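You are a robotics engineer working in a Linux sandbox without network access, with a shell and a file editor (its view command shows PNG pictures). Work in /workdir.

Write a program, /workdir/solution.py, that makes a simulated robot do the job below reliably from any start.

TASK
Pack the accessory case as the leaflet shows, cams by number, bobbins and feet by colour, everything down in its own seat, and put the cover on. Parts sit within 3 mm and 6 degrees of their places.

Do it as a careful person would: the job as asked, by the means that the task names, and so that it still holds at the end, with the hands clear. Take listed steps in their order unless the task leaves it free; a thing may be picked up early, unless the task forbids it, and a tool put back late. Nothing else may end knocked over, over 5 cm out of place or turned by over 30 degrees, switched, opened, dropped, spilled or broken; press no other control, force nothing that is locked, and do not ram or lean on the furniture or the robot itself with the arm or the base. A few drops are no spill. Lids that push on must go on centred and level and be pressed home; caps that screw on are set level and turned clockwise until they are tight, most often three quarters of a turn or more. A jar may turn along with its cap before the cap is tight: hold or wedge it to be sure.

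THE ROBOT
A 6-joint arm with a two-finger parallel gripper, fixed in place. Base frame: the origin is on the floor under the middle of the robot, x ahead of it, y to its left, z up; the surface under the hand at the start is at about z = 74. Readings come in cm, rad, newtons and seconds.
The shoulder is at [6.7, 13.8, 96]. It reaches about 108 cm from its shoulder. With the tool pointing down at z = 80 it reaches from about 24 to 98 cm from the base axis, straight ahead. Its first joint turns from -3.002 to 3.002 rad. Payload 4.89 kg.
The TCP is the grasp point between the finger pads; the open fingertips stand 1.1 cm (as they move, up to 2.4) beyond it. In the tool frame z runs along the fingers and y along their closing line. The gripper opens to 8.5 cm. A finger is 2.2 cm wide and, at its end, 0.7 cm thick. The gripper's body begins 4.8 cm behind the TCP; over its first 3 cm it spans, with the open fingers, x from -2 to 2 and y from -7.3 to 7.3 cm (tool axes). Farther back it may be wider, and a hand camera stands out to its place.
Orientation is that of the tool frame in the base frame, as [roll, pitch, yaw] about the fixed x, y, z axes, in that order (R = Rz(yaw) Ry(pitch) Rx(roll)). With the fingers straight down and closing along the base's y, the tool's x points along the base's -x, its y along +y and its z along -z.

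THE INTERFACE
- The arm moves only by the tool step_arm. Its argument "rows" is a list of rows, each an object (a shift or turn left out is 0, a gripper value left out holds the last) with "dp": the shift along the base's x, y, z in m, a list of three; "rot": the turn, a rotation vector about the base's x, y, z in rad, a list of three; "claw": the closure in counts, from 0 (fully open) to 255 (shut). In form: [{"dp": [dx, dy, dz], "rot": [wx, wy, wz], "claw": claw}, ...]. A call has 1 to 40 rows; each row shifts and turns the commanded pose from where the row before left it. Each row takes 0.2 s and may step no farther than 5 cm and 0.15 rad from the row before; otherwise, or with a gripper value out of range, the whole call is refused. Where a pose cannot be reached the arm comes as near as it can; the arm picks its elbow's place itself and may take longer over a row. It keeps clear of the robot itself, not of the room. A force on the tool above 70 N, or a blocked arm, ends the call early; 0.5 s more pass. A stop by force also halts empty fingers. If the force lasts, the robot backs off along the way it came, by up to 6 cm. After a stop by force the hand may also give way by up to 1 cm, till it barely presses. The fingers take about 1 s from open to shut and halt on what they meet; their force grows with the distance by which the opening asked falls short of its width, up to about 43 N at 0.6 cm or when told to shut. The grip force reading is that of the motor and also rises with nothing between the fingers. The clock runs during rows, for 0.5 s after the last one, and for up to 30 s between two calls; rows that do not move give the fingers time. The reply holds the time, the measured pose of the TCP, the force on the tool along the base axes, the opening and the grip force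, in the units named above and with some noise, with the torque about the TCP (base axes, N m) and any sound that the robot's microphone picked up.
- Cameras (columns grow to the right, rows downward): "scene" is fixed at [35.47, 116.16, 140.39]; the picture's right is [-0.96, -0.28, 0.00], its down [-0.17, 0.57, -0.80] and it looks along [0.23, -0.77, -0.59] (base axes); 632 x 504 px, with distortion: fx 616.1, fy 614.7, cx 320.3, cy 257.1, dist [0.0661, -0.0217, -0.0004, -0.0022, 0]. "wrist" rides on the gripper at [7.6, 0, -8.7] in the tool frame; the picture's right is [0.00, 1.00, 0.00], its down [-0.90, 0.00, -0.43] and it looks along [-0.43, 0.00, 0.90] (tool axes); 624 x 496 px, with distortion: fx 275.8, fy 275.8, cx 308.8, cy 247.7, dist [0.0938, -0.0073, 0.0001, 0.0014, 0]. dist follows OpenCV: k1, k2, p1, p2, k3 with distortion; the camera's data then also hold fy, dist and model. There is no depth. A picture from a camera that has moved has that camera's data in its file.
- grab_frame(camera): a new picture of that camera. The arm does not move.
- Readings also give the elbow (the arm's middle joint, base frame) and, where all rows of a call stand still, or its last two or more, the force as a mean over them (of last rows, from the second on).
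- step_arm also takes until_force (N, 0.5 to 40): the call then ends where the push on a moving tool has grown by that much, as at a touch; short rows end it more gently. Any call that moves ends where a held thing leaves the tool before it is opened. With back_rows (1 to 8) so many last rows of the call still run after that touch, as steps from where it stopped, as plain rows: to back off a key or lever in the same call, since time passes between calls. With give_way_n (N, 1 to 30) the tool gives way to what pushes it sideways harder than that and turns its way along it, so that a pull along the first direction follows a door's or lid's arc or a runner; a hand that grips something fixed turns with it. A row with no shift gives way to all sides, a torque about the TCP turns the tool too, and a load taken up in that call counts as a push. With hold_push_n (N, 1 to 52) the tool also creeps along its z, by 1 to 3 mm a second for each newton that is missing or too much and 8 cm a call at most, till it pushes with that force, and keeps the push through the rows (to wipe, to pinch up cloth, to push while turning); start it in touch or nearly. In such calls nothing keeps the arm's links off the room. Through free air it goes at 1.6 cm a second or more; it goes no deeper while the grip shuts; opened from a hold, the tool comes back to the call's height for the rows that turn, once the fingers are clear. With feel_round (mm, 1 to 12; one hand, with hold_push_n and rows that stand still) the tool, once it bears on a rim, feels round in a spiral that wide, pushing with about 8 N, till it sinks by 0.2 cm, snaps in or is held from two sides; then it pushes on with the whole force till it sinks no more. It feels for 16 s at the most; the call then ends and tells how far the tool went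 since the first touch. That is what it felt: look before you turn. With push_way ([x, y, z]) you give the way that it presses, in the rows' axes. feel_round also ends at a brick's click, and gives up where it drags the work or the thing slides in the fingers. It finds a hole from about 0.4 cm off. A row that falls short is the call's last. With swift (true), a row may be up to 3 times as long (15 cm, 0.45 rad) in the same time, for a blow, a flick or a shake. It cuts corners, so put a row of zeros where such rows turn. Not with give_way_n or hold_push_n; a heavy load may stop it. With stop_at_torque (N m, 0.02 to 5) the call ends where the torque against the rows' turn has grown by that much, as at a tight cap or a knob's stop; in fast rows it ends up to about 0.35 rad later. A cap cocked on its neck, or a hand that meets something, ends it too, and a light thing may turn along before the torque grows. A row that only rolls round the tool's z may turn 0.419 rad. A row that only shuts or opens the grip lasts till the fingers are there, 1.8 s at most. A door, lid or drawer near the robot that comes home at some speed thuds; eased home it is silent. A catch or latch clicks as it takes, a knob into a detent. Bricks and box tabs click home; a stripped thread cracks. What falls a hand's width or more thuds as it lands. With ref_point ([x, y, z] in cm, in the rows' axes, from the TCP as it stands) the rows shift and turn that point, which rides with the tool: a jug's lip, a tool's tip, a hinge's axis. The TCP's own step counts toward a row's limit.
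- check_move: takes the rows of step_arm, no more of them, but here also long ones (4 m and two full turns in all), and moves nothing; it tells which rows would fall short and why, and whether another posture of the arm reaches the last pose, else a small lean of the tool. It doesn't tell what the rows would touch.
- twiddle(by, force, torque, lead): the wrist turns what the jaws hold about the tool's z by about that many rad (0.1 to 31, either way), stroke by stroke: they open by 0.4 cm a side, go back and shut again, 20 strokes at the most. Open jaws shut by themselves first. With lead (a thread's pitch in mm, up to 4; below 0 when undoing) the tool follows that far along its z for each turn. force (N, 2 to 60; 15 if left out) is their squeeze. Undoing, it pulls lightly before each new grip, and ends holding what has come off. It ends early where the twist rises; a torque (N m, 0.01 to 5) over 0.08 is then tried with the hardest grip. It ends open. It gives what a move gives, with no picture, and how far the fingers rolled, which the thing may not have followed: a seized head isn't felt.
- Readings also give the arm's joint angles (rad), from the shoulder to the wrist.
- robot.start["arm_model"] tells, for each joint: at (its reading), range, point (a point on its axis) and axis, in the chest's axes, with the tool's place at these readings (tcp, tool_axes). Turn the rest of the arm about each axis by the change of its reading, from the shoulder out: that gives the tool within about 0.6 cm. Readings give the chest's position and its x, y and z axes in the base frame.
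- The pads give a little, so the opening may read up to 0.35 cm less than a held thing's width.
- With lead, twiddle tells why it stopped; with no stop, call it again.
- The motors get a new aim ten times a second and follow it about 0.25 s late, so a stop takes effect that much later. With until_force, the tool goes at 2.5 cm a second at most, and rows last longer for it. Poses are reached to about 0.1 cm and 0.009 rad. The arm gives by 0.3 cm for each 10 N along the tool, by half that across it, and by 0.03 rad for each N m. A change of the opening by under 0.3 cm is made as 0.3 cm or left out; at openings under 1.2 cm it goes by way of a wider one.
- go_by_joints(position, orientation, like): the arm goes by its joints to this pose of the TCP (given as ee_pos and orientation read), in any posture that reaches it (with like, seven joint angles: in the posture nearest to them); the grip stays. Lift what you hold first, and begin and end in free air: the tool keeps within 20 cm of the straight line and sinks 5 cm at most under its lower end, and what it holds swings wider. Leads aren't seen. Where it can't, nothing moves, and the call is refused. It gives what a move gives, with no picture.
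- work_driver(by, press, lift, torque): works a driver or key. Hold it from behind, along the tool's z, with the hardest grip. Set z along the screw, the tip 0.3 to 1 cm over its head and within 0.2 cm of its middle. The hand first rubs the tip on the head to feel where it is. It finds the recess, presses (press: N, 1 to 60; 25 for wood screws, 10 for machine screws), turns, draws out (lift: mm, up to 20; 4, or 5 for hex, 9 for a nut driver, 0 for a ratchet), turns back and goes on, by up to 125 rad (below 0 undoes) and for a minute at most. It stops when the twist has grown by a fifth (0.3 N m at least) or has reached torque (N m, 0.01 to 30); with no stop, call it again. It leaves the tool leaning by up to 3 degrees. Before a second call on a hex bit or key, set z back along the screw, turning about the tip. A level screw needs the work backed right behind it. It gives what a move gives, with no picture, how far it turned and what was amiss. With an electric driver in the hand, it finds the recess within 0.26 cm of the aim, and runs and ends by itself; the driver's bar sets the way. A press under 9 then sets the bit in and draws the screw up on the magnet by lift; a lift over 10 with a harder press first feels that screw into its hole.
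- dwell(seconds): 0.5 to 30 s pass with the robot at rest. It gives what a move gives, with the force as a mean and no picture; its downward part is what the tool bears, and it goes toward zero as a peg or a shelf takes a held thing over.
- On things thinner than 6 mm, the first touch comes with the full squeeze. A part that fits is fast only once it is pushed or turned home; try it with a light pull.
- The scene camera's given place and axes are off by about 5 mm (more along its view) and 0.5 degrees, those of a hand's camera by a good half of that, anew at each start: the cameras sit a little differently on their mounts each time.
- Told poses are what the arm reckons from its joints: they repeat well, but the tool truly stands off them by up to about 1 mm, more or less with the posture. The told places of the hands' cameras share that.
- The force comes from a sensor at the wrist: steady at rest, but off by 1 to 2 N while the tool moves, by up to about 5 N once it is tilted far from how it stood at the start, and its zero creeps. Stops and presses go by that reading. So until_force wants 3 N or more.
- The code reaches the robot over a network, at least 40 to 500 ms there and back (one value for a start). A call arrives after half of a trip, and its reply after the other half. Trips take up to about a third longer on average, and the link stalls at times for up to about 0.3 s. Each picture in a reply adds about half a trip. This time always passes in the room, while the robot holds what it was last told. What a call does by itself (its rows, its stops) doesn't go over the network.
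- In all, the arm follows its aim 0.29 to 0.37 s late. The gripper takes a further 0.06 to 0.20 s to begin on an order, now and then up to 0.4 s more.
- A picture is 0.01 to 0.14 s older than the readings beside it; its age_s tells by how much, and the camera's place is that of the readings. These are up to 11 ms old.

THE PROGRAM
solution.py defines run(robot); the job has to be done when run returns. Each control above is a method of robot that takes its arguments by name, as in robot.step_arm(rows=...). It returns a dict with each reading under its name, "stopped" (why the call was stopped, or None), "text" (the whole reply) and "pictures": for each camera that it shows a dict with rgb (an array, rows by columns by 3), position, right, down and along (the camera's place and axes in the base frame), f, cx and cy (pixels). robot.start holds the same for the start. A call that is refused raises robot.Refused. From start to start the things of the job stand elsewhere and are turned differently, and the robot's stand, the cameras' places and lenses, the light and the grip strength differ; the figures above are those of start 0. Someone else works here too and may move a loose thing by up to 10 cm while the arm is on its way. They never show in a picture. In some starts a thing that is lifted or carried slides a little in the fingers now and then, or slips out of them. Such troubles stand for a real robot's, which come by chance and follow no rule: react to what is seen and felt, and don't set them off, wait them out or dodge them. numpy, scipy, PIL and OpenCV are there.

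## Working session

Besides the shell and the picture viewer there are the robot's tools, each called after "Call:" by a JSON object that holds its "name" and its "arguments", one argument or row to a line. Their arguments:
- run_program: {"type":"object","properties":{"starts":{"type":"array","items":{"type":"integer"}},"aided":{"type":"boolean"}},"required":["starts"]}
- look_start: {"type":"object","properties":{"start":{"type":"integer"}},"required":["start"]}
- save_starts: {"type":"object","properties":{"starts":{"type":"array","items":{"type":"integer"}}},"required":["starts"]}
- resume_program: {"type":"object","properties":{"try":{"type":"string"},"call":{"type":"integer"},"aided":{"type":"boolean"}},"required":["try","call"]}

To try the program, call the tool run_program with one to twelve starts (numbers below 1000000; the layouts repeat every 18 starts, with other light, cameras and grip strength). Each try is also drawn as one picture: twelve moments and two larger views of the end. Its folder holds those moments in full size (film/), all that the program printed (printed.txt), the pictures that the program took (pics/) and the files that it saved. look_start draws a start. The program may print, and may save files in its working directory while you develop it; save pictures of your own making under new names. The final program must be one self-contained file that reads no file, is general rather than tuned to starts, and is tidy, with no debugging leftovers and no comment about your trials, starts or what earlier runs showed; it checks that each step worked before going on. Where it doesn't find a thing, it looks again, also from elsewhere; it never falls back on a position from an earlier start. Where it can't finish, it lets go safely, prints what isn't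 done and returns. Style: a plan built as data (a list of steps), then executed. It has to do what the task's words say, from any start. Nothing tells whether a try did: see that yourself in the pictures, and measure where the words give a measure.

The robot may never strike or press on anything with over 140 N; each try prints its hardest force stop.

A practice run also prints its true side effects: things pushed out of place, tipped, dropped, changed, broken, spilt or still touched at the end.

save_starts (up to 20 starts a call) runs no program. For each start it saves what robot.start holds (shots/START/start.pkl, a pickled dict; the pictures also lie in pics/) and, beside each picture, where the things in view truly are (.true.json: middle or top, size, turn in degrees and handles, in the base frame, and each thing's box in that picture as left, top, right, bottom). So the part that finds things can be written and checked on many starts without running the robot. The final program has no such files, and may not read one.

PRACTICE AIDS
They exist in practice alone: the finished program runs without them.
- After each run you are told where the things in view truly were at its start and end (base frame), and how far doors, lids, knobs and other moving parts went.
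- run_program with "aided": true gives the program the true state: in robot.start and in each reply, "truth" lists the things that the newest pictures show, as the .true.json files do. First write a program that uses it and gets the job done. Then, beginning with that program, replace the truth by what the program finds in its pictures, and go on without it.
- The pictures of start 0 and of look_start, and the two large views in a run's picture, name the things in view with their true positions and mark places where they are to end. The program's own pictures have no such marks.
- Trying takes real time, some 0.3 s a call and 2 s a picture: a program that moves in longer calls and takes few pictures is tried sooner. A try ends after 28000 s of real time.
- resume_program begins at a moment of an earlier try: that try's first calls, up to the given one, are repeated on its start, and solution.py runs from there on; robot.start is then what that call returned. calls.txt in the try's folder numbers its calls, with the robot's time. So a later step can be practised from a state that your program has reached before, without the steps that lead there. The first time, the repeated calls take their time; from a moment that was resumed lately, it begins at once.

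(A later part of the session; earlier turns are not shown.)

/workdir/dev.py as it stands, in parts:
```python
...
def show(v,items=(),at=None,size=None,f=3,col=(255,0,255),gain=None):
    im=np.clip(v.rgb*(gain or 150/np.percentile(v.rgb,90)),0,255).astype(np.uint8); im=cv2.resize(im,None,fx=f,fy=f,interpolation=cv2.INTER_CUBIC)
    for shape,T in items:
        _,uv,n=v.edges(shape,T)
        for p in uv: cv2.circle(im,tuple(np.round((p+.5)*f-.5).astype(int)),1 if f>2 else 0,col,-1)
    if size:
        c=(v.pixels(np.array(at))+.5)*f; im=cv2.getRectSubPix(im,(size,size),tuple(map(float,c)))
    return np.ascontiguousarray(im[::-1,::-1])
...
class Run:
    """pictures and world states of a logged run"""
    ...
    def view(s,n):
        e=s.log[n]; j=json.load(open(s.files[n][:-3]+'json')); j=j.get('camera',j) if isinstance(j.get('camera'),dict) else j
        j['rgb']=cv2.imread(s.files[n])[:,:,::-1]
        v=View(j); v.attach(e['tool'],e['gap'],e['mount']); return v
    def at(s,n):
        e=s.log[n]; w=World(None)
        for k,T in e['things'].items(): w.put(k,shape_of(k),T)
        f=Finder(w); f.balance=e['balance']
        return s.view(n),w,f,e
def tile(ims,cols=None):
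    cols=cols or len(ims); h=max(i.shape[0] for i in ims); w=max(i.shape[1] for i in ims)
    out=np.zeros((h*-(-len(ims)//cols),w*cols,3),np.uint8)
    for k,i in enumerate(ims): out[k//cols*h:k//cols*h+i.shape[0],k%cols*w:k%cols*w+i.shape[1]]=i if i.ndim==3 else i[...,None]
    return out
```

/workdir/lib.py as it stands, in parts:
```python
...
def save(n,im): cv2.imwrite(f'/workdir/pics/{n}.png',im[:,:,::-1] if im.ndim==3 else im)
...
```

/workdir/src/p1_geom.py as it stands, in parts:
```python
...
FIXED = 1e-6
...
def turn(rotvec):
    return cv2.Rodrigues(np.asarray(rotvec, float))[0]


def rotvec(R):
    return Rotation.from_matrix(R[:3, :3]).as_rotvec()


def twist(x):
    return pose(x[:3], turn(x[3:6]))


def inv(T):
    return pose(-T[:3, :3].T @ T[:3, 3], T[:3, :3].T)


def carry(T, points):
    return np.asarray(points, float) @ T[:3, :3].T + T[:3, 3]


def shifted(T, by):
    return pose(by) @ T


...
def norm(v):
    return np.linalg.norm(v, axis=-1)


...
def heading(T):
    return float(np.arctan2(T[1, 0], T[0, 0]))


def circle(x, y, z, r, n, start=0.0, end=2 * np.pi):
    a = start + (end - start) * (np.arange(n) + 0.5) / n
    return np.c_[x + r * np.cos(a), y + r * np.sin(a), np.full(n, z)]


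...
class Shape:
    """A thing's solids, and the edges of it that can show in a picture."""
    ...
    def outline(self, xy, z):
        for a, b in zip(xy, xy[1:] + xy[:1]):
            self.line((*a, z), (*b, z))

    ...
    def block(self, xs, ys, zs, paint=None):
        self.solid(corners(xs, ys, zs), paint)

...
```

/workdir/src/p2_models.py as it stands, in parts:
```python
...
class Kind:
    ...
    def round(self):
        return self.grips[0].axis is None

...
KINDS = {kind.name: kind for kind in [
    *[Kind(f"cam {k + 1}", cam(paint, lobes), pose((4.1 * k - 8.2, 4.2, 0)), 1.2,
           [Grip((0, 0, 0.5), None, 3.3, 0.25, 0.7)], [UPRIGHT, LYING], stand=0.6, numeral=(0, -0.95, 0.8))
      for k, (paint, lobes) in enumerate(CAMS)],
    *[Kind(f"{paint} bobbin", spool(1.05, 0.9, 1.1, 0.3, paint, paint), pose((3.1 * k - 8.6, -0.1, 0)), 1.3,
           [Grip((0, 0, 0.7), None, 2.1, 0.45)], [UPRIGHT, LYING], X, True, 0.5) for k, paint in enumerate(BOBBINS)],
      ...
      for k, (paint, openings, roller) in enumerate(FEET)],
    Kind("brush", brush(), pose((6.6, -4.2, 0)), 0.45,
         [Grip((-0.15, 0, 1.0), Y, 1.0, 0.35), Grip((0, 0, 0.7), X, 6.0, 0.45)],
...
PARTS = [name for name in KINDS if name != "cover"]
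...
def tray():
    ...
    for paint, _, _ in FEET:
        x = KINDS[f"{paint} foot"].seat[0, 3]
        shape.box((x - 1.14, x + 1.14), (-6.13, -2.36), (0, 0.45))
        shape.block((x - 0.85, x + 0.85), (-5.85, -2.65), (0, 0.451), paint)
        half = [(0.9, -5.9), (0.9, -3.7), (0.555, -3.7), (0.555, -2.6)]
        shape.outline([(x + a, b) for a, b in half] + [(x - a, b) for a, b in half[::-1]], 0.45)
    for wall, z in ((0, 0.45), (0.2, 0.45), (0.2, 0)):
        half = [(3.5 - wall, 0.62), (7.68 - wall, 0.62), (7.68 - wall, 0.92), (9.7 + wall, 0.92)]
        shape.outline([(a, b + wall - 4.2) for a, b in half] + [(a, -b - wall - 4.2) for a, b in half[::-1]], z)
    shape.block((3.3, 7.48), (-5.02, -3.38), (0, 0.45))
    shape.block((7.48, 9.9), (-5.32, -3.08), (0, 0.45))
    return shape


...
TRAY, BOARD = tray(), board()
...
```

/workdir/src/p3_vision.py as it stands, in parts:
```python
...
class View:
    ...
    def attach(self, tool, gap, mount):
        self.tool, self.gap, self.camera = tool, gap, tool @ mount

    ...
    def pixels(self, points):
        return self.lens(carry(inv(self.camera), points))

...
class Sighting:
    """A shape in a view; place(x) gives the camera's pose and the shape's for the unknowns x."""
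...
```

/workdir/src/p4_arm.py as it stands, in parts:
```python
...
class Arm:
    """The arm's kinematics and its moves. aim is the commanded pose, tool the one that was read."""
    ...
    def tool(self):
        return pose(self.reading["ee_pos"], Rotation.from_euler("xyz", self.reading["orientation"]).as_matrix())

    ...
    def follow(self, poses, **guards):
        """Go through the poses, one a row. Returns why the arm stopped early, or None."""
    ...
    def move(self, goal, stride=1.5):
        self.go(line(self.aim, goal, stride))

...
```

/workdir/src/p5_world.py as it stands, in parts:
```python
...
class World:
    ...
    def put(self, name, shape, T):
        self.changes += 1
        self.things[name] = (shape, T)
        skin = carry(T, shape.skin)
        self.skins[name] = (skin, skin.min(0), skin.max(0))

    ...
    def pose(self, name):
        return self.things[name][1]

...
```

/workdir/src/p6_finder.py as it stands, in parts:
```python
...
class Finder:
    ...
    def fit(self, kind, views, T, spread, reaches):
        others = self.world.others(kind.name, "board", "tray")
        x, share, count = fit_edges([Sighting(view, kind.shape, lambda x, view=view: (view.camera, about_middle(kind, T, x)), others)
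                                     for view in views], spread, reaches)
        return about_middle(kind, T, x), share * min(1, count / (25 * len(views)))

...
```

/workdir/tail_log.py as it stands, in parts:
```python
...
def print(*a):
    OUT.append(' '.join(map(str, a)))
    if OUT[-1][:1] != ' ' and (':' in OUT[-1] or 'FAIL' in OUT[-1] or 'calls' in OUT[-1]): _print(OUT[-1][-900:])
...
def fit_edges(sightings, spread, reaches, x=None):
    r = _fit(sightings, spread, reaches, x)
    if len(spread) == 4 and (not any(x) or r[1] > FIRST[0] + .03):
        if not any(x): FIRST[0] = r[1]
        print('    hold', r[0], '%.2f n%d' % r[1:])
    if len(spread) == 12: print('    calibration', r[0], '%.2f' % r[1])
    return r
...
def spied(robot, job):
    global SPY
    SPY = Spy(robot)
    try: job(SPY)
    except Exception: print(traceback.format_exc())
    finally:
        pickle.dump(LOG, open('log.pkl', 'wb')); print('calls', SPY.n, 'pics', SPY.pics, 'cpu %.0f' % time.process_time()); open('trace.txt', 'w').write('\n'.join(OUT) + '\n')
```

View /workdir/runs/013_start5/film.png

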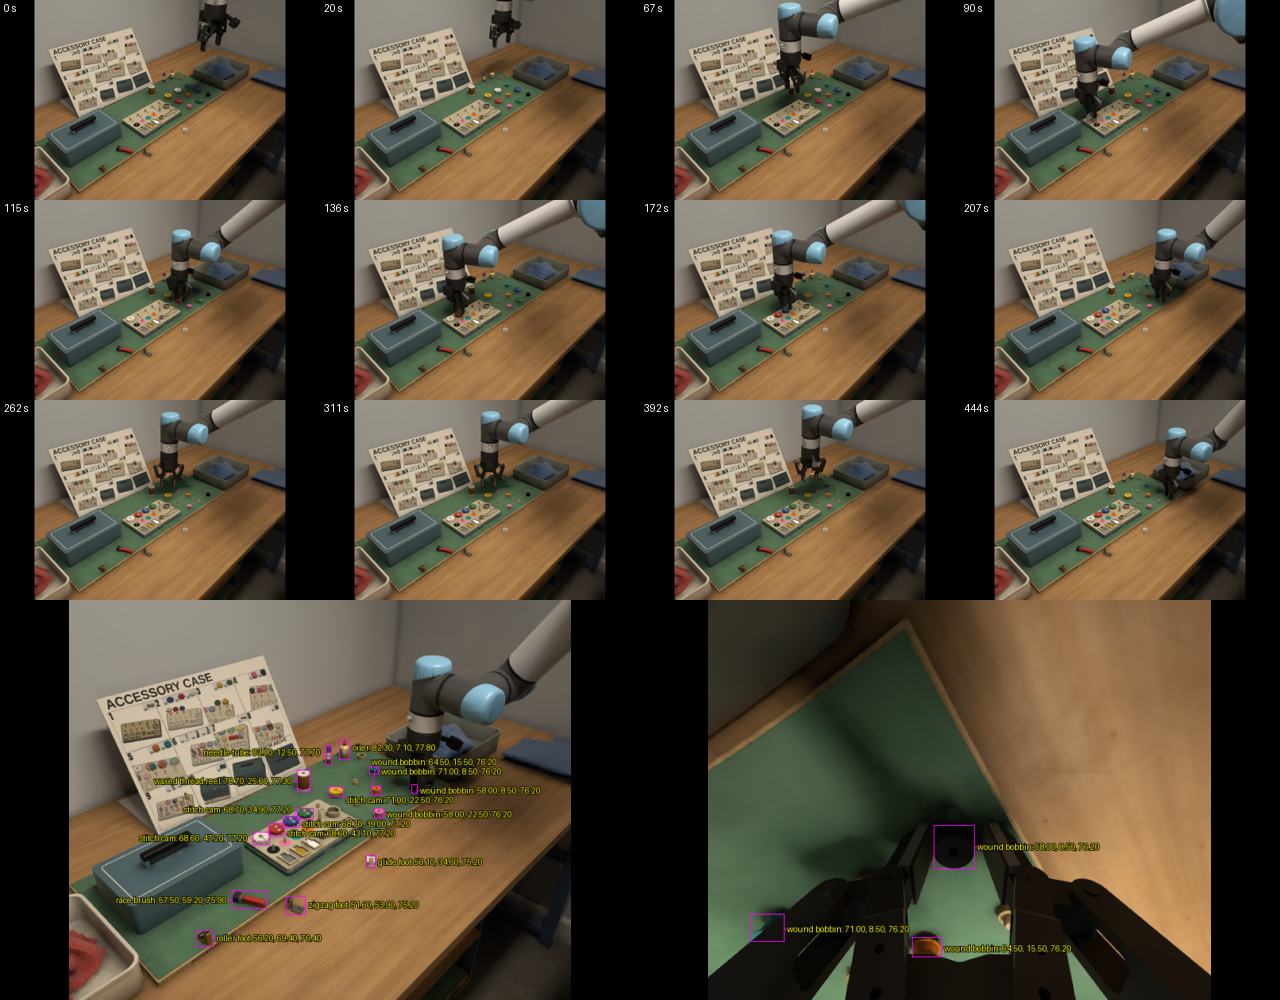

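```bash
cd /workdir && grep -n "^brush" runs/012_start5/trace.txt; awk '/^white foot t/,/^reel t/' runs/012_start5/trace.txt | cut -c1-150 | grep -v fit_flat | head -70; cat > /tmp/a.py <<'EOF'
exec(open('/workdir/dev.py').read())
r=Run('012')
ims=[]
k=KINDS['brush']
for n in (496,500,503,512,584,587):
    v,w,f,e=r.at(n)
    T=w.pose('brush') if e['load'] is None else v.tool@e['load']
    print(n,np.degrees(heading(v.tool)),(inv(v.tool)@T)[:3,3],(inv(w.pose('tray'))@T)[:3,3],np.degrees(heading(inv(w.pose('tray'))@T)))
    ims.append(show(v,[(k.shape,T),(TRAY,w.pose('tray'))],carry(T,k.shape.middle),520,3))
lib.save('a',tile(ims,3))
EOF
python /tmp/a.py
```

```text
241:brush t1131
white foot t1086
    plan white foot onto tray open 2.30 grip [0.   0.   1.58] lean 0/0 [471 0.0s]
    track white foot 0.81 moved [-0.    0.04] -0.3 [474 0.1s]
    fingers asked 0.30 gap 0.92 force 18 F [-0.8 -0.2 -0.2] [477 0.0s]
    track white foot 0.71 moved [ 0.01 -0.03] -0.0 [478 0.1s]
    hold [-0.   -0.01 -0.02  0.02] 0.66 n94
    settle miss [-0.01  0.09  0.1 ] [488 0.0s]
    track white foot 0.65 moved [-0.03 -0.02] -0.4 [493 0.1s]
brush t1131
    plan brush onto tray open 2.40 grip [0.   0.   2.33] lean 0/0 [493 0.1s]
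    track brush 0.72 moved [0.01 0.03] -1.3 [496 0.1s]
    fingers asked 0.40 gap 1.00 force 17 F [-0.2 -0.2  0.7] [499 0.0s]
    track brush 0.69 moved [0.1  0.02] -0.0 [500 0.1s]
    hold [-0.    0.02 -0.02  0.02] 0.67 n79
    settle miss [-0.03 -0.02  0.11] [509 0.0s]
    feel stop 0.74 short, F [-0.3 -0.2  0.2] M [ 0.07 -0.03  0.02] [510 0.0s]
    hold [-0.   -0.01 -0.08  0.04] 0.76 n84
    settle miss [ 0.04  0.   -0.  ] [516 0.0s]
    feel stop 0.75 short, F [ 0.  -0.2  0.6] M [ 0.04 -0.02  0.02] [517 0.0s]
    hold [-0.   -0.   -0.08  0.04] 0.72 n82
    settle miss [-0.02 -0.04 -0.03] [522 0.0s]
    feel stop 0.72 short, F [-0.2 -0.1  0.4] M [ 0.03 -0.05  0.01] [523 0.0s]
    hold [-0.   -0.01 -0.1   0.04] 0.72 n82
    settle miss [-0.03  0.01 -0.01] [529 0.0s]
    feel stop 0.72 short, F [-0.6 -0.5  1.5] M [ 0.07 -0.08  0.02] [530 0.0s]
    hold [-0.    0.   -0.05  0.02] 0.78 n81
    settle miss [-0.05  0.03  0.04] [537 0.0s]
    feel stop 0.74 short, F [-0.3 -0.5  0.2] M [ 0.07 -0.04  0.03] [538 0.0s]
    hold [-0.   -0.01 -0.08  0.04] 0.78 n82
    settle miss [-0.02 -0.03 -0.03] [543 0.0s]
    feel stop 0.73 short, F [ 0.  -0.5  0.6] M [ 0.1  -0.02  0.02] [544 0.0s]
    hold [-0.   -0.01 -0.09  0.04] 0.71 n82
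    settle miss [ 0.04  0.03 -0.  ] [552 0.0s]
    feel stop 0.71 short, F [-0.3 -0.8  0.4] M [ 0.13 -0.06  0.01] [553 0.0s]
    hold [-0.   -0.   -0.09  0.04] 0.78 n82
    settle miss [ 0.05 -0.04 -0.  ] [558 0.0s]
    feel stop 0.72 short, F [ 0.1 -0.3  1. ] M [ 0.09 -0.01  0.01] [559 0.0s]
    hold [-0.   -0.01 -0.08  0.04] 0.67 n82
    settle miss [-0.   -0.04 -0.02] [566 0.0s]
    feel stop 0.70 short, F [-0.1 -0.5  1.4] M [ 0.15 -0.09  0.01] [567 0.0s]
    hold [-0.   -0.   -0.08  0.04] 0.72 n82
    settle miss [0.04 0.01 0.01] [573 0.0s]
    feel stop 0.70 short, F [ 0.1 -0.3  1.4] M [0.05 0.02 0.02] [574 0.0s]
    hold [-0.   -0.01 -0.09  0.04] 0.79 n84
    settle miss [-0.05 -0.03  0.01] [579 0.0s]
    track brush 0.59 moved [-0.14  0.  ] -0.4 [584 0.1s]
reel t1260
496 -154.78074602288106 [-0.51  0.29  8.84] [-20.14  -7.    -1.6 ] 115.03560293478773
500 -156.29748156740038 [-0.45  0.35  3.41] [-20.17  -7.    -1.6 ] 113.7497297405671
503 89.95556136911542 [-0.55 -0.03  3.41] [ 7.19 -4.42  4.87] -0.20086123810854398
512 89.97781860299666 [-0.55 -0.03  3.41] [ 6.69 -4.2   1.07] -0.13605420429457515
584 90.02216889768714 [-0.46  0.17  7.16] [ 6.6 -4.2 -0. ] -5.302083806005748e-16
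587 90.01808561432607 [  6.78 -18.46   6.9 ] [ 6.6  -4.34 -0.  ] -0.38850785594224635
```

View /workdir/pics/a.png

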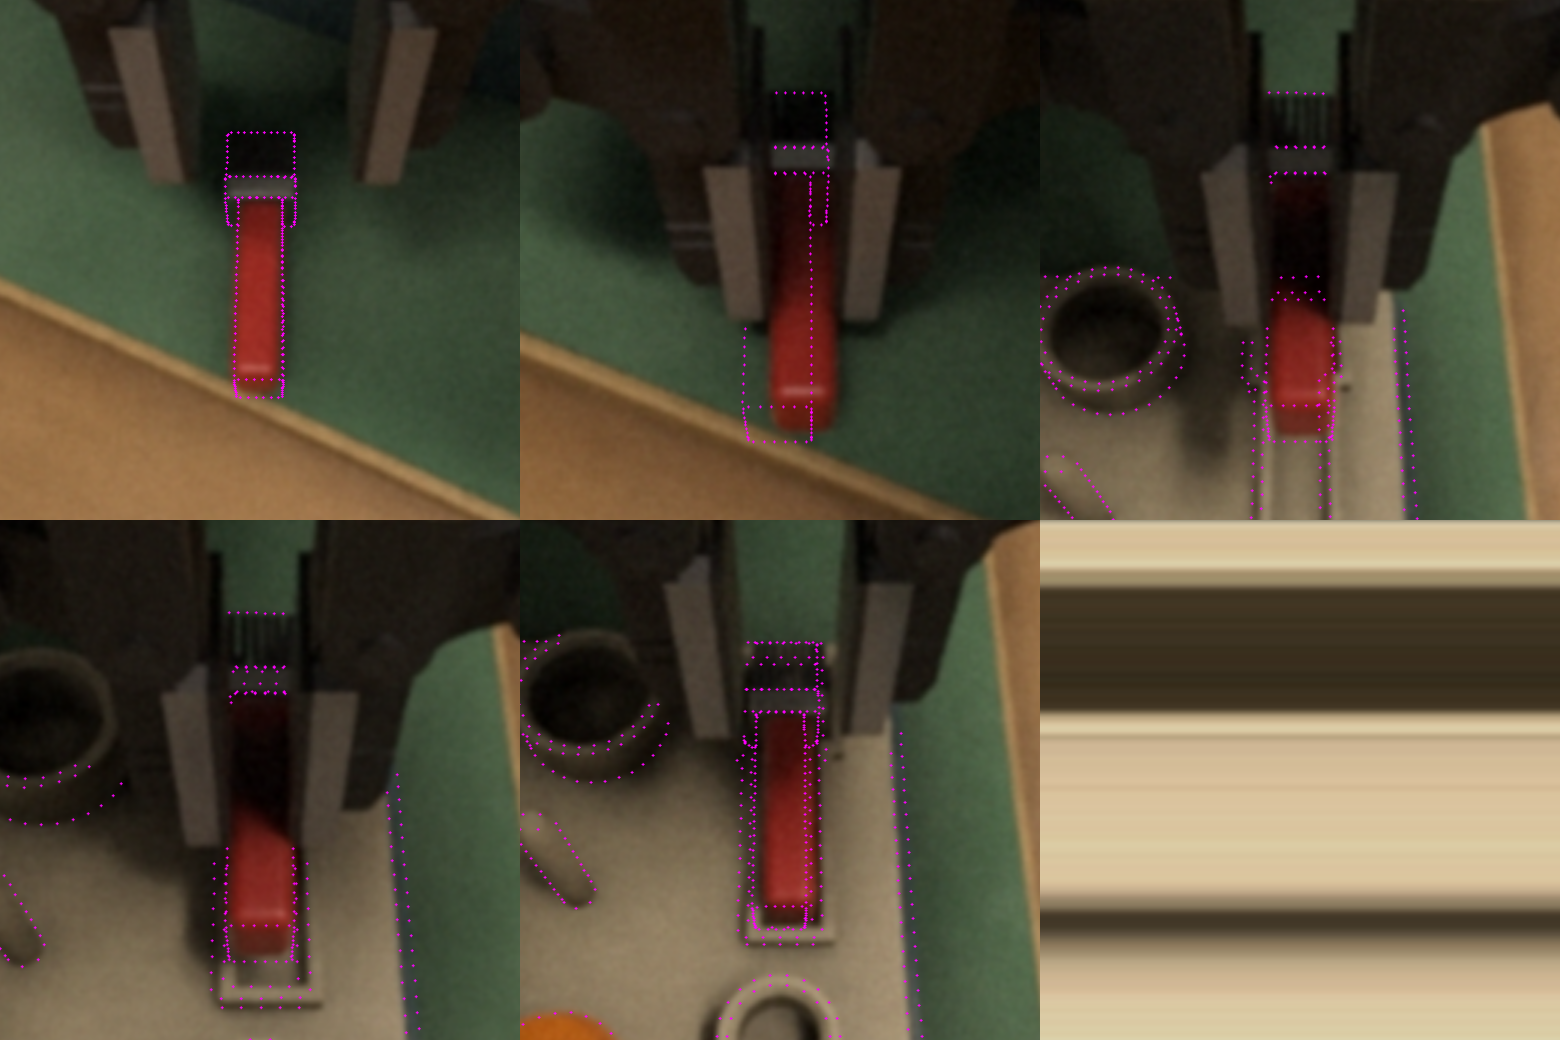

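```bash
cd /workdir && cat > /tmp/a.py <<'EOF'
exec(open('/workdir/dev.py').read())
r=Run('012')
# ortho views of the tray's front row from the close pictures
def ortho(v,T,z,xs,ys,res=.0125):
    X_,Y_=np.meshgrid(np.arange(*xs,res),np.arange(ys[1],ys[0],-res))
    P=carry(T,np.stack([X_,Y_,np.full_like(X_,z)],-1))
    im=cv2.remap(v.rgb,v.pixels(P).astype(np.float32),None,cv2.INTER_CUBIC)
    im=np.clip(im*200/np.percentile(im,95),0,255).astype(np.uint8)
    p=TRAY.points[abs(TRAY.points[:,2]-z)<.01]
    for x,y,_ in p: cv2.circle(im,(int(round((x-xs[0])/res)),int(round((ys[1]-y)/res))),2,(255,0,255),-1)
    return im
ims=[]
for n in (18,22,363,481):
    v,w,f,e=r.at(n); T=r.log[25]['things']['tray'] if n<25 else w.pose('tray')
    if n<25: v.attach(v.tool,v.gap,r.log[25]['mount'])
    print(n,carry(inv(T),v.camera[:3,3]))
    ims.append(ortho(v,T,.45,(-10.5,10.5),(-6.6,-1.9)))
lib.save('a',tile(ims,1))
EOF
python /tmp/a.py
```

```text
18 [ 0.4  -3.68 23.7 ]
22 [ 7.54 -0.6  22.89]
363 [ -8.48 -10.96  16.84]
481 [ -1.49 -11.11  17.14]
```

View /workdir/pics/a.png

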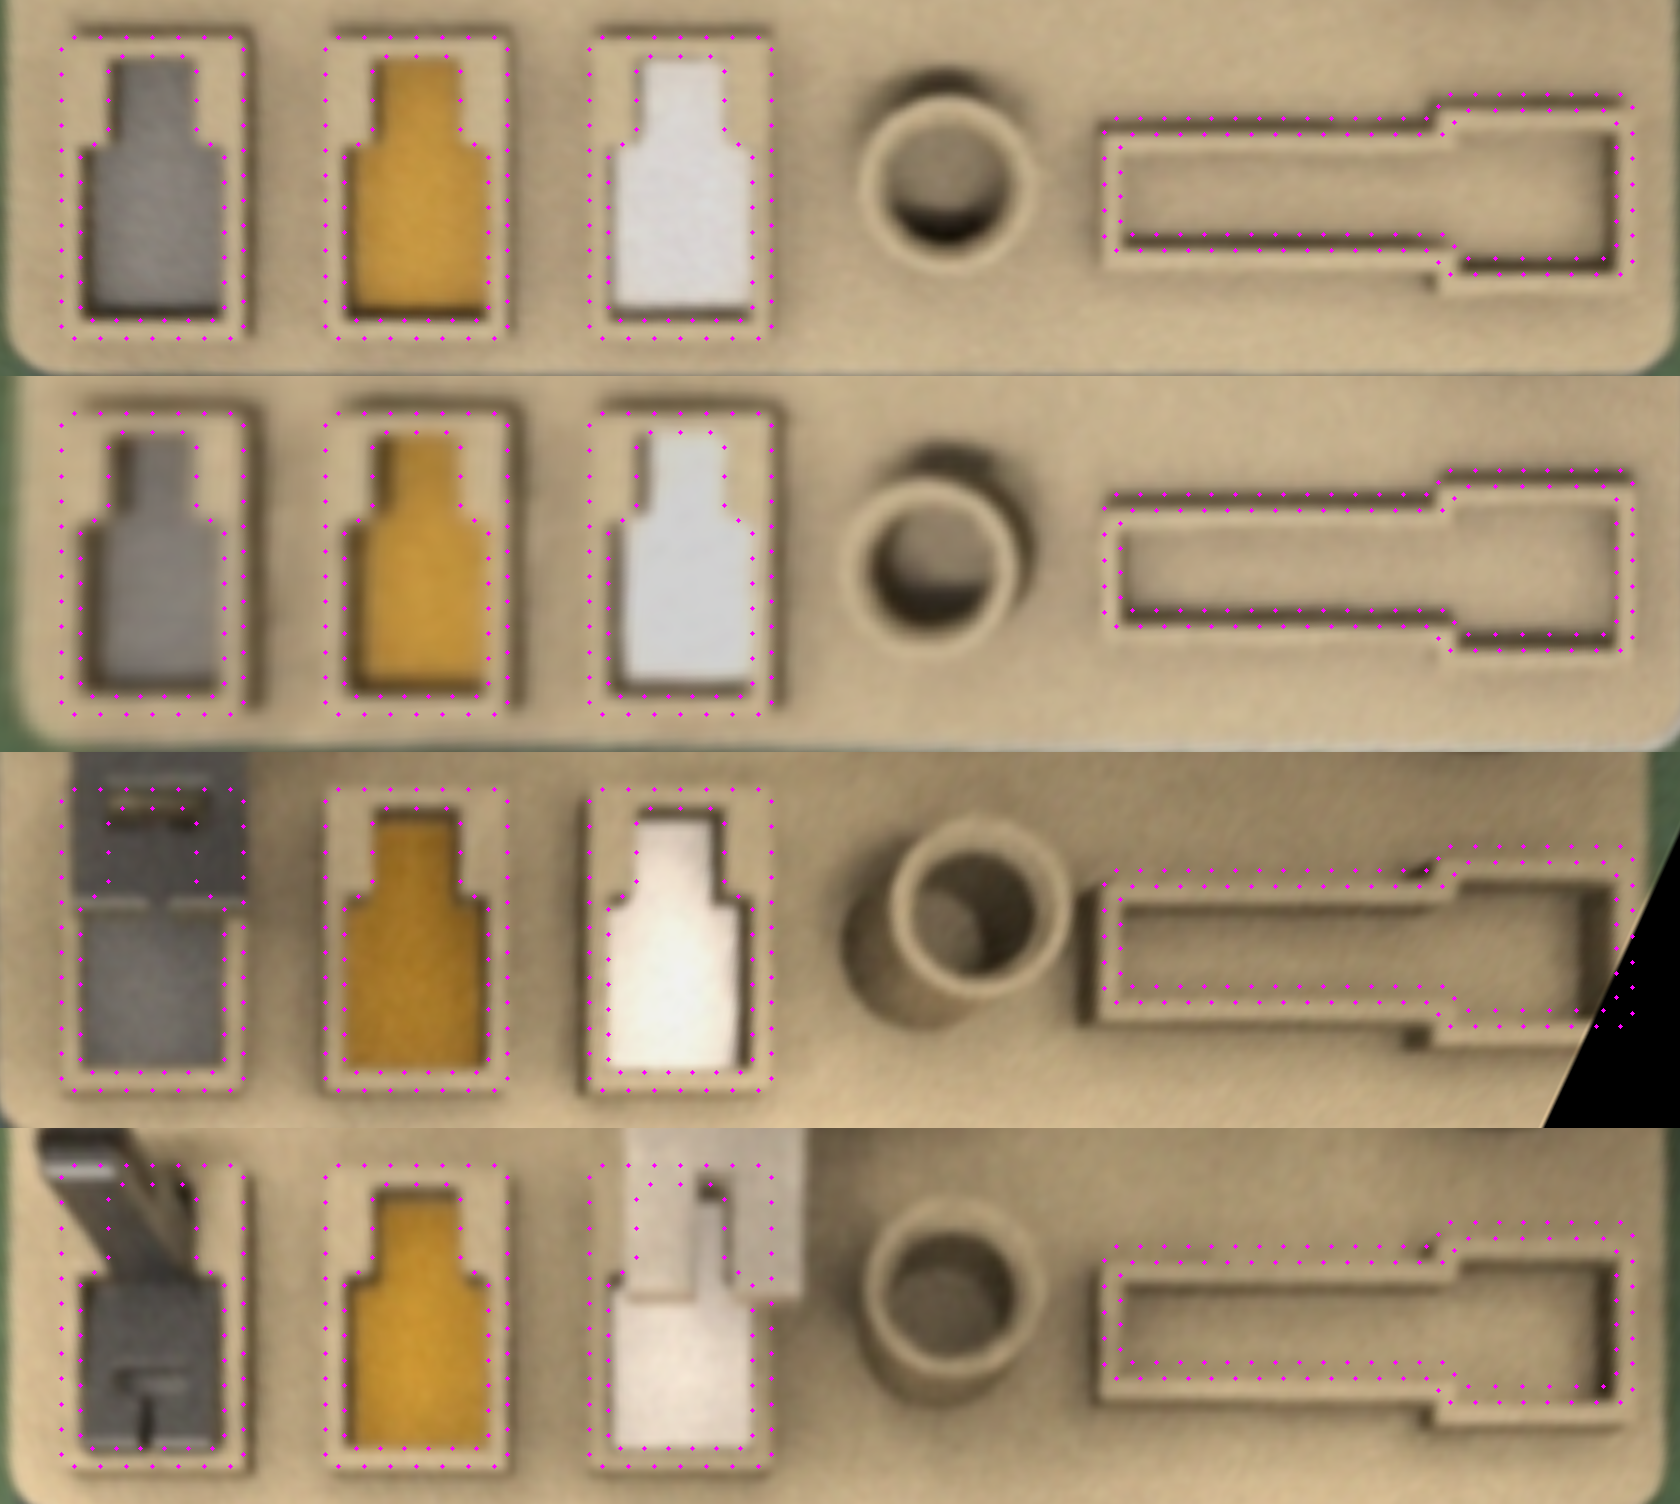

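```bash
cd /workdir && python - <<'EOF'
s=open('src/p2_models.py').read()
s=s.replace('pose((6.6, -4.2, 0))','pose((6.6, -4.4, 0))')
s=s.replace('''        shape.outline([(a, b + wall - 4.2) for a, b in half] + [(a, -b - wall - 4.2) for a, b in half[::-1]], z)
    shape.block((3.3, 7.48), (-5.02, -3.38), (0, 0.45))
    shape.block((7.48, 9.9), (-5.32, -3.08), (0, 0.45))''','''        shape.outline([(a, b + wall - 4.4) for a, b in half] + [(a, -b - wall - 4.4) for a, b in half[::-1]], z)
    shape.block((3.3, 7.48), (-5.22, -3.58), (0, 0.45))
    shape.block((7.48, 9.9), (-5.52, -3.28), (0, 0.45))''')
open('src/p2_models.py','w').write(s)
EOF
cat > /tmp/a.py <<'EOF'
exec(open('/workdir/dev.py').read())
r=Run('012')
ns=[14,16,18,20,22,32,42,52,61,71,80,99,109,202,211,343,353,363,371,481,493,503]
data=[]
for n in ns:
    v,w,f,e=r.at(n)
    if n<25: v.attach(v.tool,v.gap,r.log[25]['mount']); w.put('tray',TRAY,r.log[25]['things']['tray'])
    others=w.others('board','tray')
    if e['load'] is not None:
        name=[k for k in PARTS if k not in e['things']][0]; others=others+[(KINDS[name].shape,v.tool@e['load'])]
    T=w.pose('tray'); x,sh,c=fit_edges([Sighting(v,TRAY,lambda x:(v.camera,T@twist(x)),others)],[.3,.3,.3,FIXED,FIXED,.03],(3,2,1.5,1.5))
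    print(n,x[[0,1,2]],'%.2f %.2f'%(np.degrees(x[5]),sh),carry(inv(T),v.camera[:3,3]))
    data.append((v,T@twist(x),others))
for name,k in KINDS.items():
    if name=='cover': continue
    c=k.seat[:3,3]; sh=Shape(); rad=(3.4,1.2) if name=='brush' else (1.2,2.0) if 'foot' in name else (1.6,1.6) if name=='oiler' else (1.35,1.35) if 'bobbin' in name else (1.1,1.1)
    sel=(abs(TRAY.points-c)[:,:2]<rad).all(1)&(TRAY.points[:,2]>-.1)
    sh.points,sh.tangents=TRAY.points[sel],TRAY.tangents[sel]; sh.solids=TRAY.solids; sh.cones=[q for q in TRAY.cones if norm(np.array(q[:2])-c[:2])<.1]
    x,share,n=fit_edges([Sighting(v,sh,lambda x,v=v,T=T:(v.camera,T@twist(x)),o) for v,T,o in data],[.3,.3,.3,FIXED,FIXED,FIXED],(3,2,1.5,1.5))
    print(name,x[:3].round(3),'%.2f'%share,n)
EOF
python /tmp/a.py
```

```text
14 [0.   0.01 0.02] -0.04 0.71 [-6.52 -0.82 22.82]
16 [ 0.01 -0.   -0.01] -0.05 0.74 [-10.35 -11.09  18.29]
18 [ 0. -0. -0.] -0.00 0.81 [ 0.4  -3.68 23.7 ]
20 [-0.   -0.01  0.01] -0.05 0.73 [ 10.54 -11.8   18.24]
22 [-0.   -0.    0.01] -0.02 0.71 [ 7.54 -0.6  22.89]
32 [0.01 0.04 0.03] -0.02 0.75 [-0.37  4.04 16.06]
42 [0.03 0.01 0.02] 0.04 0.76 [-0.39  4.16 15.79]
52 [-0.04  0.01  0.03] 0.01 0.75 [ 3.48  4.1  16.24]
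61 [0.02 0.   0.05] 0.01 0.76 [ 3.49  4.17 15.93]
71 [0.01 0.01 0.03] 0.02 0.73 [ 7.67  4.07 16.19]
80 [-0.01 -0.01  0.05] 0.04 0.73 [ 7.63  4.15 15.87]
99 [0.02 0.02 0.01] 0.11 0.73 [11.48  1.98 16.29]
109 [-0.    0.02  0.03] -0.02 0.73 [11.53  2.18 15.89]
202 [ 0.01 -0.   -0.  ] 0.11 0.77 [-3.42 -7.62 16.17]
211 [-0.03 -0.    0.01] -0.01 0.77 [-3.51 -7.57 15.91]
343 [0.05 0.01 0.04] 0.06 0.77 [ 7.35 -3.57 15.96]
353 [-0.02  0.01  0.01] -0.04 0.78 [ 7.35 -4.03 15.82]
363 [-0.    0.03 -0.01] -0.04 0.78 [ -8.48 -10.96  16.84]
371 [-0.01 -0.03  0.01] 0.01 0.76 [ -8.5  -10.35  16.44]
481 [ 0.   -0.03  0.  ] -0.04 0.75 [ -1.49 -11.11  17.14]
493 [-0.  0.  0.] -0.03 0.77 [ -1.97 -11.01  16.06]
503 [ 0.01  0.01 -0.01] -0.05 0.77 [-0.95 -4.46 17.08]
cam 1 [ 0.    0.01 -0.01] 0.67 185
cam 2 [0.01 0.01 0.  ] 0.69 205
cam 3 [-0.  0. -0.] 0.68 237
cam 4 [0.   0.   0.01] 0.69 252
cam 5 [-0.   -0.01  0.02] 0.68 373
black bobbin [-0.    0.01  0.01] 0.87 529
pink bobbin [0.   0.01 0.01] 0.67 505
teal bobbin [0. 0. 0.] 0.84 721
orange bobbin [0.01 0.   0.01] 0.82 793
grey foot [ 0.   -0.01  0.01] 0.75 1292
brass foot [ 0.   -0.01  0.01] 0.78 1697
white foot [ 0.   -0.01 -0.  ] 0.73 1882
brush [-0.   -0.   -0.01] 0.69 2507
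reel [0.   0.   0.01] 0.77 960
needle tube [-0.    0.01  0.01] 0.67 1446
oiler [0. 0. 0.] 0.70 1618
```

```bash
cd /workdir && cat > tail_b.py <<'EOF'
VERBOSE=0
def job(robot):
    a=Arm(robot); T=shifted(a.tool,(8,20,-12)); a.move(T,3)
    def rep(tag,g): print(tag+':',((g-T)[:3,3]*10).round(2),((a.tool-T)[:3,3]*10).round(2),(1000*rotvec(g[:3,:3]@T[:3,:3].T)).round(1),(1000*rotvec(a.tool[:3,:3]@T[:3,:3].T)).round(1))
    for k in range(14):
        g=shifted(T,X*.03*k); a.follow([g,g]); rep('step',g)
    for k in range(10):
        g=shifted(T,X*.03*k); a.follow([shifted(g,Z*.5),shifted(g,Z*.5),g,g]); rep('hop',g)
    for k in range(10):
        g=pose(T[:3,3],turn(Z*.003*k)@T[:3,:3]); a.follow([g,g]); rep('yaw',g)
    for k in range(6):
        g=pose(T[:3,3],turn(Z*.003*k)@T[:3,:3]); h=pose(T[:3,3],turn(Z*.05)@g[:3,:3]); a.follow([h,h,g,g]); rep('yawhop',g)
    for k in range(8):
        g=shifted(T,-Z*.15*k); a.follow([g,g]); rep('down',g)
def run(robot): spied(robot, job)
EOF
./mk tail_log.py tail_b.py
```

```text
(no output)
```

Call:
{"name": "run_program", "arguments": {
  "starts": [5]
}}

```text
start 5: the program ran to its end; ended at 68 s after 49 calls; force stops 0; side effects: none; picture: runs/014_start5/film.png
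truly, at the start (base frame, cm): stitch cam middle [71.0, 15.5, 76.2], turned -90.0 degrees; stitch cam middle [64.5, 22.5, 76.2], turned -90.0 degrees; stitch cam middle [64.5, 8.5, 76.2], turned -90.0 degrees; stitch cam middle [58.0, 15.5, 76.2], turned -90.0 degrees; stitch cam middle [71.0, 22.5, 76.2], turned -90.0 degrees; wound bobbin middle [58.0, 8.5, 76.2], turned -90.0 degrees; wound bobbin middle [58.0, 22.5, 76.2], turned -90.0 degrees; wound bobbin middle [71.0, 8.5, 76.2], turned -90.0 degrees; wound bobbin middle [64.5, 15.5, 76.2], turned -90.0 degrees; zigzag foot middle [51.6, 53.9, 75.2], turned -70.0 degrees; roller foot middle [56.2, 69.4, 76.4], turned 89.0 degrees; glide foot middle [50.1, 34.6, 75.2], turned 41.0 degrees; waxed thread reel middle [78.7, 25.6, 77.3], turned 113.0 degrees; oiler middle [82.3, 7.1, 77.8], turned 159.0 degrees; needle tube middle [83.0, 12.5, 77.7], turned -154.0 degrees; race brush middle [57.5, 59.2, 75.9], turned 24.0 degrees
truly, at the end (base frame, cm): stitch cam middle [71.0, 15.5, 76.2], turned -90.0 degrees; stitch cam middle [64.5, 22.5, 76.2], turned -90.0 degrees; stitch cam middle [64.5, 8.5, 76.2], turned -90.0 degrees; stitch cam middle [58.0, 15.5, 76.2], turned -90.0 degrees; stitch cam middle [71.0, 22.5, 76.2], turned -90.0 degrees; wound bobbin middle [58.0, 8.5, 76.2], turned -90.0 degrees; wound bobbin middle [58.0, 22.5, 76.2], turned -90.0 degrees; wound bobbin middle [71.0, 8.5, 76.2], turned -90.0 degrees; wound bobbin middle [64.5, 15.5, 76.2], turned -90.0 degrees; zigzag foot middle [51.6, 53.9, 75.2], turned -70.0 degrees; roller foot middle [56.2, 69.4, 76.4], turned 89.0 degrees; glide foot middle [50.1, 34.6, 75.2], turned 41.0 degrees; waxed thread reel middle [78.7, 25.6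, 77.3], turned 113.0 degrees; oiler middle [82.3, 7.1, 77.8], turned 159.0 degrees; needle tube middle [83.0, 12.5, 77.7], turned -154.0 degrees; race brush middle [57.5, 59.2, 75.9], turned 24.0 degrees
 [0. 0. 0.]
step: [2.4 0.  0. ] [ 2.1 -0.1  0.3] [0. 0. 0.] [0. 0. 0.]
step: [2.7 0.  0. ] [ 2.1 -0.1  0.3] [0. 0. 0.] [0. 0. 0.]
step: [3. 0. 0.] [ 3.2 -0.3  0.5] [0. 0. 0.] [0. 0. 0.]
step: [3.3 0.  0. ] [ 3.1 -0.2  0.5] [0. 0. 0.] [0. 0. 0.]
step: [3.6 0.  0. ] [ 3.1 -0.2  0.5] [0. 0. 0.] [0. 0. 0.]
step: [3.9 0.  0. ] [ 4.4 -0.2  0.3] [0. 0. 0.] [0. 0. 0.]
hop: [0. 0. 0.] [ 0.3  0.  -0.1] [0. 0. 0.] [0. 0. 0.]
hop: [0.3 0.  0. ] [ 1.  -0.8  0. ] [0. 0. 0.] [0. 0. 0.]
hop: [0.6 0.  0. ] [ 1.  -0.7 -0.1] [0. 0. 0.] [0. 0. 0.]
hop: [0.9 0.  0. ] [ 1.  -0.6 -0.2] [0. 0. 0.] [0. 0. 0.]
hop: [1.2 0.  0. ] [ 1.1 -0.6 -0.1] [0. 0. 0.] [0. 0. 0.]
hop: [1.5 0.  0. ] [1.7 0.3 0.4] [0. 0. 0.] [0. 0. 0.]
hop: [1.8 0.  0. ] [ 2.5 -0.6  0.4] [0. 0. 0.] [0. 0. 0.]
hop: [2.1 0.  0. ] [ 2.4 -0.6  0.5] [0. 0. 0.] [0. 0. 0.]
hop: [2.4 0.  0. ] [ 2.5 -0.6  0.1] [0. 0. 0.] [0. 0. 0.]
hop: [2.7 0.  0. ] [ 2.5 -0.5  0.2] [0. 0. 0.] [0. 0. 0.]
yaw: [0. 0. 0.] [-0.3 -0.4  0.3] [0. 0. 0.] [0. 0. 0.]
yaw: [0. 0. 0.] [-0.2 -0.5  0.1] [-0. -0.  3.] [0. 0. 0.]
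yaw: [0. 0. 0.] [-0.2 -0.4  0.1] [-0.  0.  6.] [1.2 0.  8.2]
yaw: [0. 0. 0.] [-0.3 -0.4  0.1] [0. 0. 9.] [1.2 0.  8.2]
yaw: [0. 0. 0.] [-0.3 -0.4  0.1] [-0.  0. 12.] [1.2 0.  8.2]
yaw: [0. 0. 0.] [-0.3 -0.4  0.1] [-0.  0. 15.] [-0.  -0.  17.2]
yaw: [0. 0. 0.] [-0.2 -0.4  0.1] [-0. -0. 18.] [-0.  -0.  17.2]
yaw: [0. 0. 0.] [-0.3 -0.4  0.1] [ 0.  0. 21.] [-0.  -0.  17.2]
yaw: [0. 0. 0.] [-0.2 -0.4  0.2] [-0.  0. 24.] [ 1.2  0.  26.2]
yaw: [0. 0. 0.] [-0.2 -0.4  0.2] [ 0.  0. 27.] [ 1.2  0.  26.2]
yawhop: [0. 0. 0.] [-0.3 -0.4  0.2] [0. 0. 0.] [-0.   0.   3.2]
yawhop: [0. 0. 0.] [-0.3 -0.4  0.2] [-0. -0.  3.] [-0.   0.   5.2]
yawhop: [0. 0. 0.] [-0.3 -0.3  0.2] [-0.  0.  6.] [1.2 0.  6.2]
yawhop: [0. 0. 0.] [-0.3 -0.3  0.2] [0. 0. 9.] [ 1.   0.  11.2]
yawhop: [0. 0. 0.] [-0.3 -0.3  0.3] [-0.  0. 12.] [ 1.   0.  13.2]
yawhop: [0. 0. 0.] [-0.4 -0.2  0.3] [-0.  0. 15.] [ 1.   0.  15.2]
down: [0. 0. 0.] [-0.4 -0.2  0.3] [0. 0. 0.] [ 0.2 -0.  -2. ]
down: [ 0.   0.  -1.5] [-0.2 -0.2 -1.4] [0. 0. 0.] [ 0.2  2.  -2. ]
down: [ 0.  0. -3.] [-0.5 -0.4 -2.2] [0. 0. 0.] [ 0.2 -0.  -2. ]
down: [ 0.   0.  -4.5] [-0.3 -0.2 -4.6] [0. 0. 0.] [ 0.2 -0.  -2. ]
down: [ 0.  0. -6.] [-0.3 -0.2 -5.5] [0. 0. 0.] [ 0.2 -0.  -2. ]
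down: [ 0.   0.  -7.5] [-0.4 -0.3 -7.6] [0. 0. 0.] [ 0.2 -0.  -2. ]
down: [ 0.  0. -9.] [-0.4 -0.1 -8.6] [0. 0. 0.] [ 0.2 -0.  -2. ]
down: [  0.    0.  -10.5] [  0.2  -1.  -10.3] [0. 0. 0.] [ 0.2  2.  -2. ]
calls 49 pics 0 cpu 0
```

```bash
cd /workdir && cat > /tmp/a.py <<'EOF'
exec(open('/workdir/dev.py').read())
r=Run('012')
def est(kind,grip,view,hold):
    pivot, down = carry(hold, grip.point), -view.tool[2, :3]
    def slid(x): return pose(pivot + x[0] * X + x[1] * Y + x[2] * down, turn(Y * x[3])) @ shifted(hold, -pivot)
    s = Sighting(view, kind.shape, lambda x: (view.camera, view.tool @ slid(x)))
    still=fit_edges([s],[0.03,0.03,FIXED,FIXED],(2,1.5))
    fits = [fit_edges([s], [0.03, 0.03, 0.4, 0.15], (4, 3, 2, 1.5), (0, 0, drop, tilt)) for drop, tilt in ((0, 0), (0.4, 0), (0.8, 0), (0.2, 0.2), (0.2, -0.2))]
    x, share, _ = max(fits, key=lambda fit: fit[1] - 0.05 * norm(fit[0]))
    return still,x,share,slid
prev=None
for n,e in r.log.items():
    if e['load'] is not None and prev['load'] is None:
        name=[k for k in PARTS if k not in e['things']][0]; k=KINDS[name]; v=r.view(n); hold=e['load']
        st,x,sh,slid=est(k,k.grips[0],v,hold)
        line_='%4d %-13s still %.2f %s free %.2f %s |'%(n,name,st[1],st[0][:2],sh,x[2:])
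        for d in ((0,0,-.2,0),(0,0,0,.1),(0,0,0,-.1),(0,0,-.5,.2)):
            st2,x2,sh2,slid2=est(k,k.grips[0],v,slid(np.array(d)))
            err=carry(slid2(x2),(0,0,0))-carry(hold,(0,0,0))
            line_+=' %+.2f %s e%.2f,%.2f|'%(sh2-st2[1],x2[2:],err[0],err[2])
        print(line_)
    prev=e
EOF
python /tmp/a.py
```

```text
  32 cam 1         still 0.63 [0.01 0.01] free 0.72 [-0.   -0.05] | +0.35 [ 0.19 -0.05] e-0.02,-0.01| +0.23 [-0.01 -0.14] e-0.02,-0.01| +0.06 [-0.    0.04] e-0.03,-0.00| +0.42 [ 0.49 -0.22] e-0.00,-0.01|
  52 cam 2         still 0.70 [-0. -0.] free 0.72 [-0.01 -0.03] | +0.31 [ 0.19 -0.03] e-0.01,-0.01| +0.20 [-0.01 -0.12] e-0.01,-0.01| +0.10 [-0.01  0.06] e-0.02,-0.01| +0.34 [ 0.48 -0.21] e0.00,-0.02|
  71 cam 3         still 0.82 [0.01 0.  ] free 0.84 [ 0.   -0.02] | +0.51 [ 0.2  -0.02] e-0.01,-0.00| +0.29 [ 0.   -0.11] e-0.00,0.00| +0.20 [0.   0.08] e-0.01,0.00| +0.56 [ 0.49 -0.21] e0.00,-0.01|
  99 cam 4         still 0.81 [ 0.01 -0.  ] free 0.84 [ 0.03 -0.03] | +0.48 [ 0.23 -0.03] e-0.01,0.02| +0.29 [ 0.02 -0.12] e-0.00,0.02| +0.16 [0.03 0.07] e-0.01,0.03| +0.45 [ 0.51 -0.21] e0.00,0.01|
 202 pink bobbin   still 0.74 [0.   0.01] free 0.78 [0.05 0.03] | +0.45 [0.24 0.03] e0.02,0.04| +0.16 [ 0.08 -0.04] e0.04,0.08| +0.18 [0.03 0.11] e0.00,0.03| +0.49 [ 0.58 -0.13] e0.05,0.07|
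 343 orange bobbin still 0.58 [-0.01 -0.  ] free 0.68 [-0.1   0.02] | +0.09 [0.09 0.02] e0.01,-0.11| +0.08 [-0.09 -0.07] e0.02,-0.09| +0.03 [ 0.03 -0.15] e-0.18,0.01| +0.22 [ 0.4  -0.16] e0.03,-0.10|
 363 grey foot     still 0.57 [ 0.01 -0.02] free 0.63 [-0.1  -0.06] | +0.05 [ 0.05 -0.03] e-0.06,-0.12| -0.00 [0.01 0.01] e0.18,-0.11| +0.05 [-0.1   0.04] e-0.12,-0.04| +0.18 [ 0.23 -0.12] e0.13,-0.36|
 481 white foot    still 0.65 [-0.01 -0.01] free 0.66 [-0.02  0.02] | +0.21 [0.17 0.02] e0.03,-0.05| +0.04 [-0.02 -0.06] e0.06,-0.06| +0.15 [-0.03  0.11] e0.02,-0.04| +0.14 [ 0.25 -0.07] e0.23,-0.40|
 503 brush         still 0.65 [0.01 0.01] free 0.67 [-0.02  0.02] | +0.23 [0.15 0.04] e0.04,-0.05| +0.23 [-0.05 -0.06] e0.04,-0.04| +0.29 [0.01 0.11] e0.01,0.01| +0.29 [ 0.35 -0.1 ] e0.11,-0.14|
 594 reel          still 0.68 [ 0. -0.] free 0.68 [0.   0.01] | +0.28 [ 0.1  -0.07] e-0.20,-0.10| +0.35 [-0.09 -0.17] e-0.20,-0.10| +0.22 [-0.09  0.03] e-0.21,-0.10| +0.41 [ 0.4  -0.27] e-0.20,-0.11|
 613 needle tube   still 0.65 [0.   0.01] free 0.66 [-0.   -0.01] | +0.13 [ 0.19 -0.01] e-0.02,-0.01| +0.03 [0.08 0.02] e0.44,0.05| +0.10 [-0.01  0.09] e-0.04,-0.01| +0.19 [ 0.28 -0.18] e0.09,-0.23|
 631 oiler         still 0.79 [ 0. -0.] free 0.79 [-0.01 -0.01] | +0.31 [ 0.19 -0.01] e-0.02,-0.01| +0.32 [ 0.04 -0.08] e0.04,0.04| +0.32 [-0.01  0.09] e-0.03,-0.01| +0.32 [ 0.67 -0.12] e0.19,0.16|
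```

```bash
cd /workdir && grep -E "fingers asked" runs/012_start5/trace.txt | tail -4; grep -E "track cam|search cam" runs/012_start5/trace.txt | head -20; cat > /tmp/a.py <<'EOF'
exec(open('/workdir/dev.py').read())
r=Run('012')
ims=[]
for n,name in ((25,'cam 1'),(45,'cam 2'),(64,'cam 3'),(92,'cam 4'),(112,'cam 5')):
    v,w,f,e=r.at(n); k=KINDS[name]; T=w.pose(name); T,sh=f.fit(k,[v],T,[.3,.3,FIXED,FIXED,FIXED,.15],(4,3,2,1.5))
    print(name,np.degrees(heading(w.pose(name))),np.degrees(heading(T)))
    T=pose(T[:3,3],turn(-Z*np.pi/2)); res=.0125
    X_,Y_=np.meshgrid(np.arange(-2,2,res),np.arange(2,-2,-res))
    im=cv2.remap(v.rgb,v.pixels(carry(T,np.stack([X_,Y_,np.full_like(X_,.8)],-1))).astype(np.float32),None,cv2.INTER_CUBIC)
    im=np.clip(im*220/np.percentile(im,97),0,255).astype(np.uint8); ims.append(im.copy())
    for x,y,z in k.shape.points:
        if z>.5: cv2.circle(im,(int(round((x+2)/res)),int(round((2-y)/res))),1,(255,0,255),-1)
    ims.append(im)
lib.save('a',tile(ims[::2]+ims[1::2],5))
EOF
python /tmp/a.py
```

```text
    fingers asked 0.40 gap 1.00 force 17 F [-0.2 -0.2  0.7] [499 0.0s]
    fingers asked 2.40 gap 3.00 force 18 F [-0.4 -0.4  0.7] [590 0.0s]
    fingers asked 0.98 gap 1.43 force 15 F [0.2 0.1 0.1] [609 0.0s]
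    fingers asked 1.95 gap 2.35 force 17 F [ 0.  -0.3  2.6] [627 0.0s]
    search cam 1 0.77 [70.93 15.44 76.24] yaw -88.4 tilt 0  [22 0.8s]
    search cam 2 0.74 [64.46 22.44 76.24] yaw -87.0 tilt 0  [22 0.6s]
    search cam 3 0.72 [64.44  8.45 76.24] yaw -88.0 tilt 0  [22 0.5s]
    search cam 4 0.66 [57.94 15.47 76.24] yaw -89.1 tilt 0  [22 0.6s]
    search cam 5 0.75 [70.92 22.44 76.24] yaw -89.6 tilt 0  [22 0.7s]
    track cam 1 0.69 moved [ 0.02 -0.  ] 0.9 [25 0.1s]
    track cam 1 0.64 moved [0.05 0.02] 0.0 [29 0.1s]
    track cam 1 0.60 moved [-0.02 -0.  ] -2.0 [42 0.1s]
    track cam 2 0.67 moved [-0.01 -0.01] 0.9 [45 0.1s]
    track cam 2 0.61 moved [0.05 0.02] -0.0 [49 0.1s]
    track cam 2 0.62 moved [-0.05 -0.  ] -2.1 [61 0.1s]
    track cam 3 0.63 moved [ 0.01 -0.03] -0.9 [64 0.1s]
    track cam 3 0.64 moved [ 0.05 -0.02] -0.0 [68 0.1s]
    track cam 3 0.61 moved [-0.03  0.02] -0.6 [80 0.1s]
    track cam 4 0.31 moved [ 0.   -0.07] -0.5 [83 0.1s]
    search cam 4 0.62 [57.91 15.46 76.24] yaw -91.5 tilt 0  [89 0.5s]
    track cam 4 0.55 moved [0.01 0.  ] 1.5 [92 0.1s]
    track cam 4 0.60 moved [0.04 0.  ] -0.0 [96 0.1s]
    track cam 4 0.53 moved [-0.05 -0.05] -0.9 [109 0.1s]
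    track cam 5 0.21 moved [ 0.03 -0.05] -0.8 [112 0.1s]
cam 1 -88.38881047977303 -87.53504270665087
cam 2 -87.03429779497611 -86.07443852309119
cam 3 -88.04096114105403 -89.56267327510592
cam 4 -91.46251709610532 -90.02112252808826
cam 5 -89.6464440226686 -90.02007398087366
```

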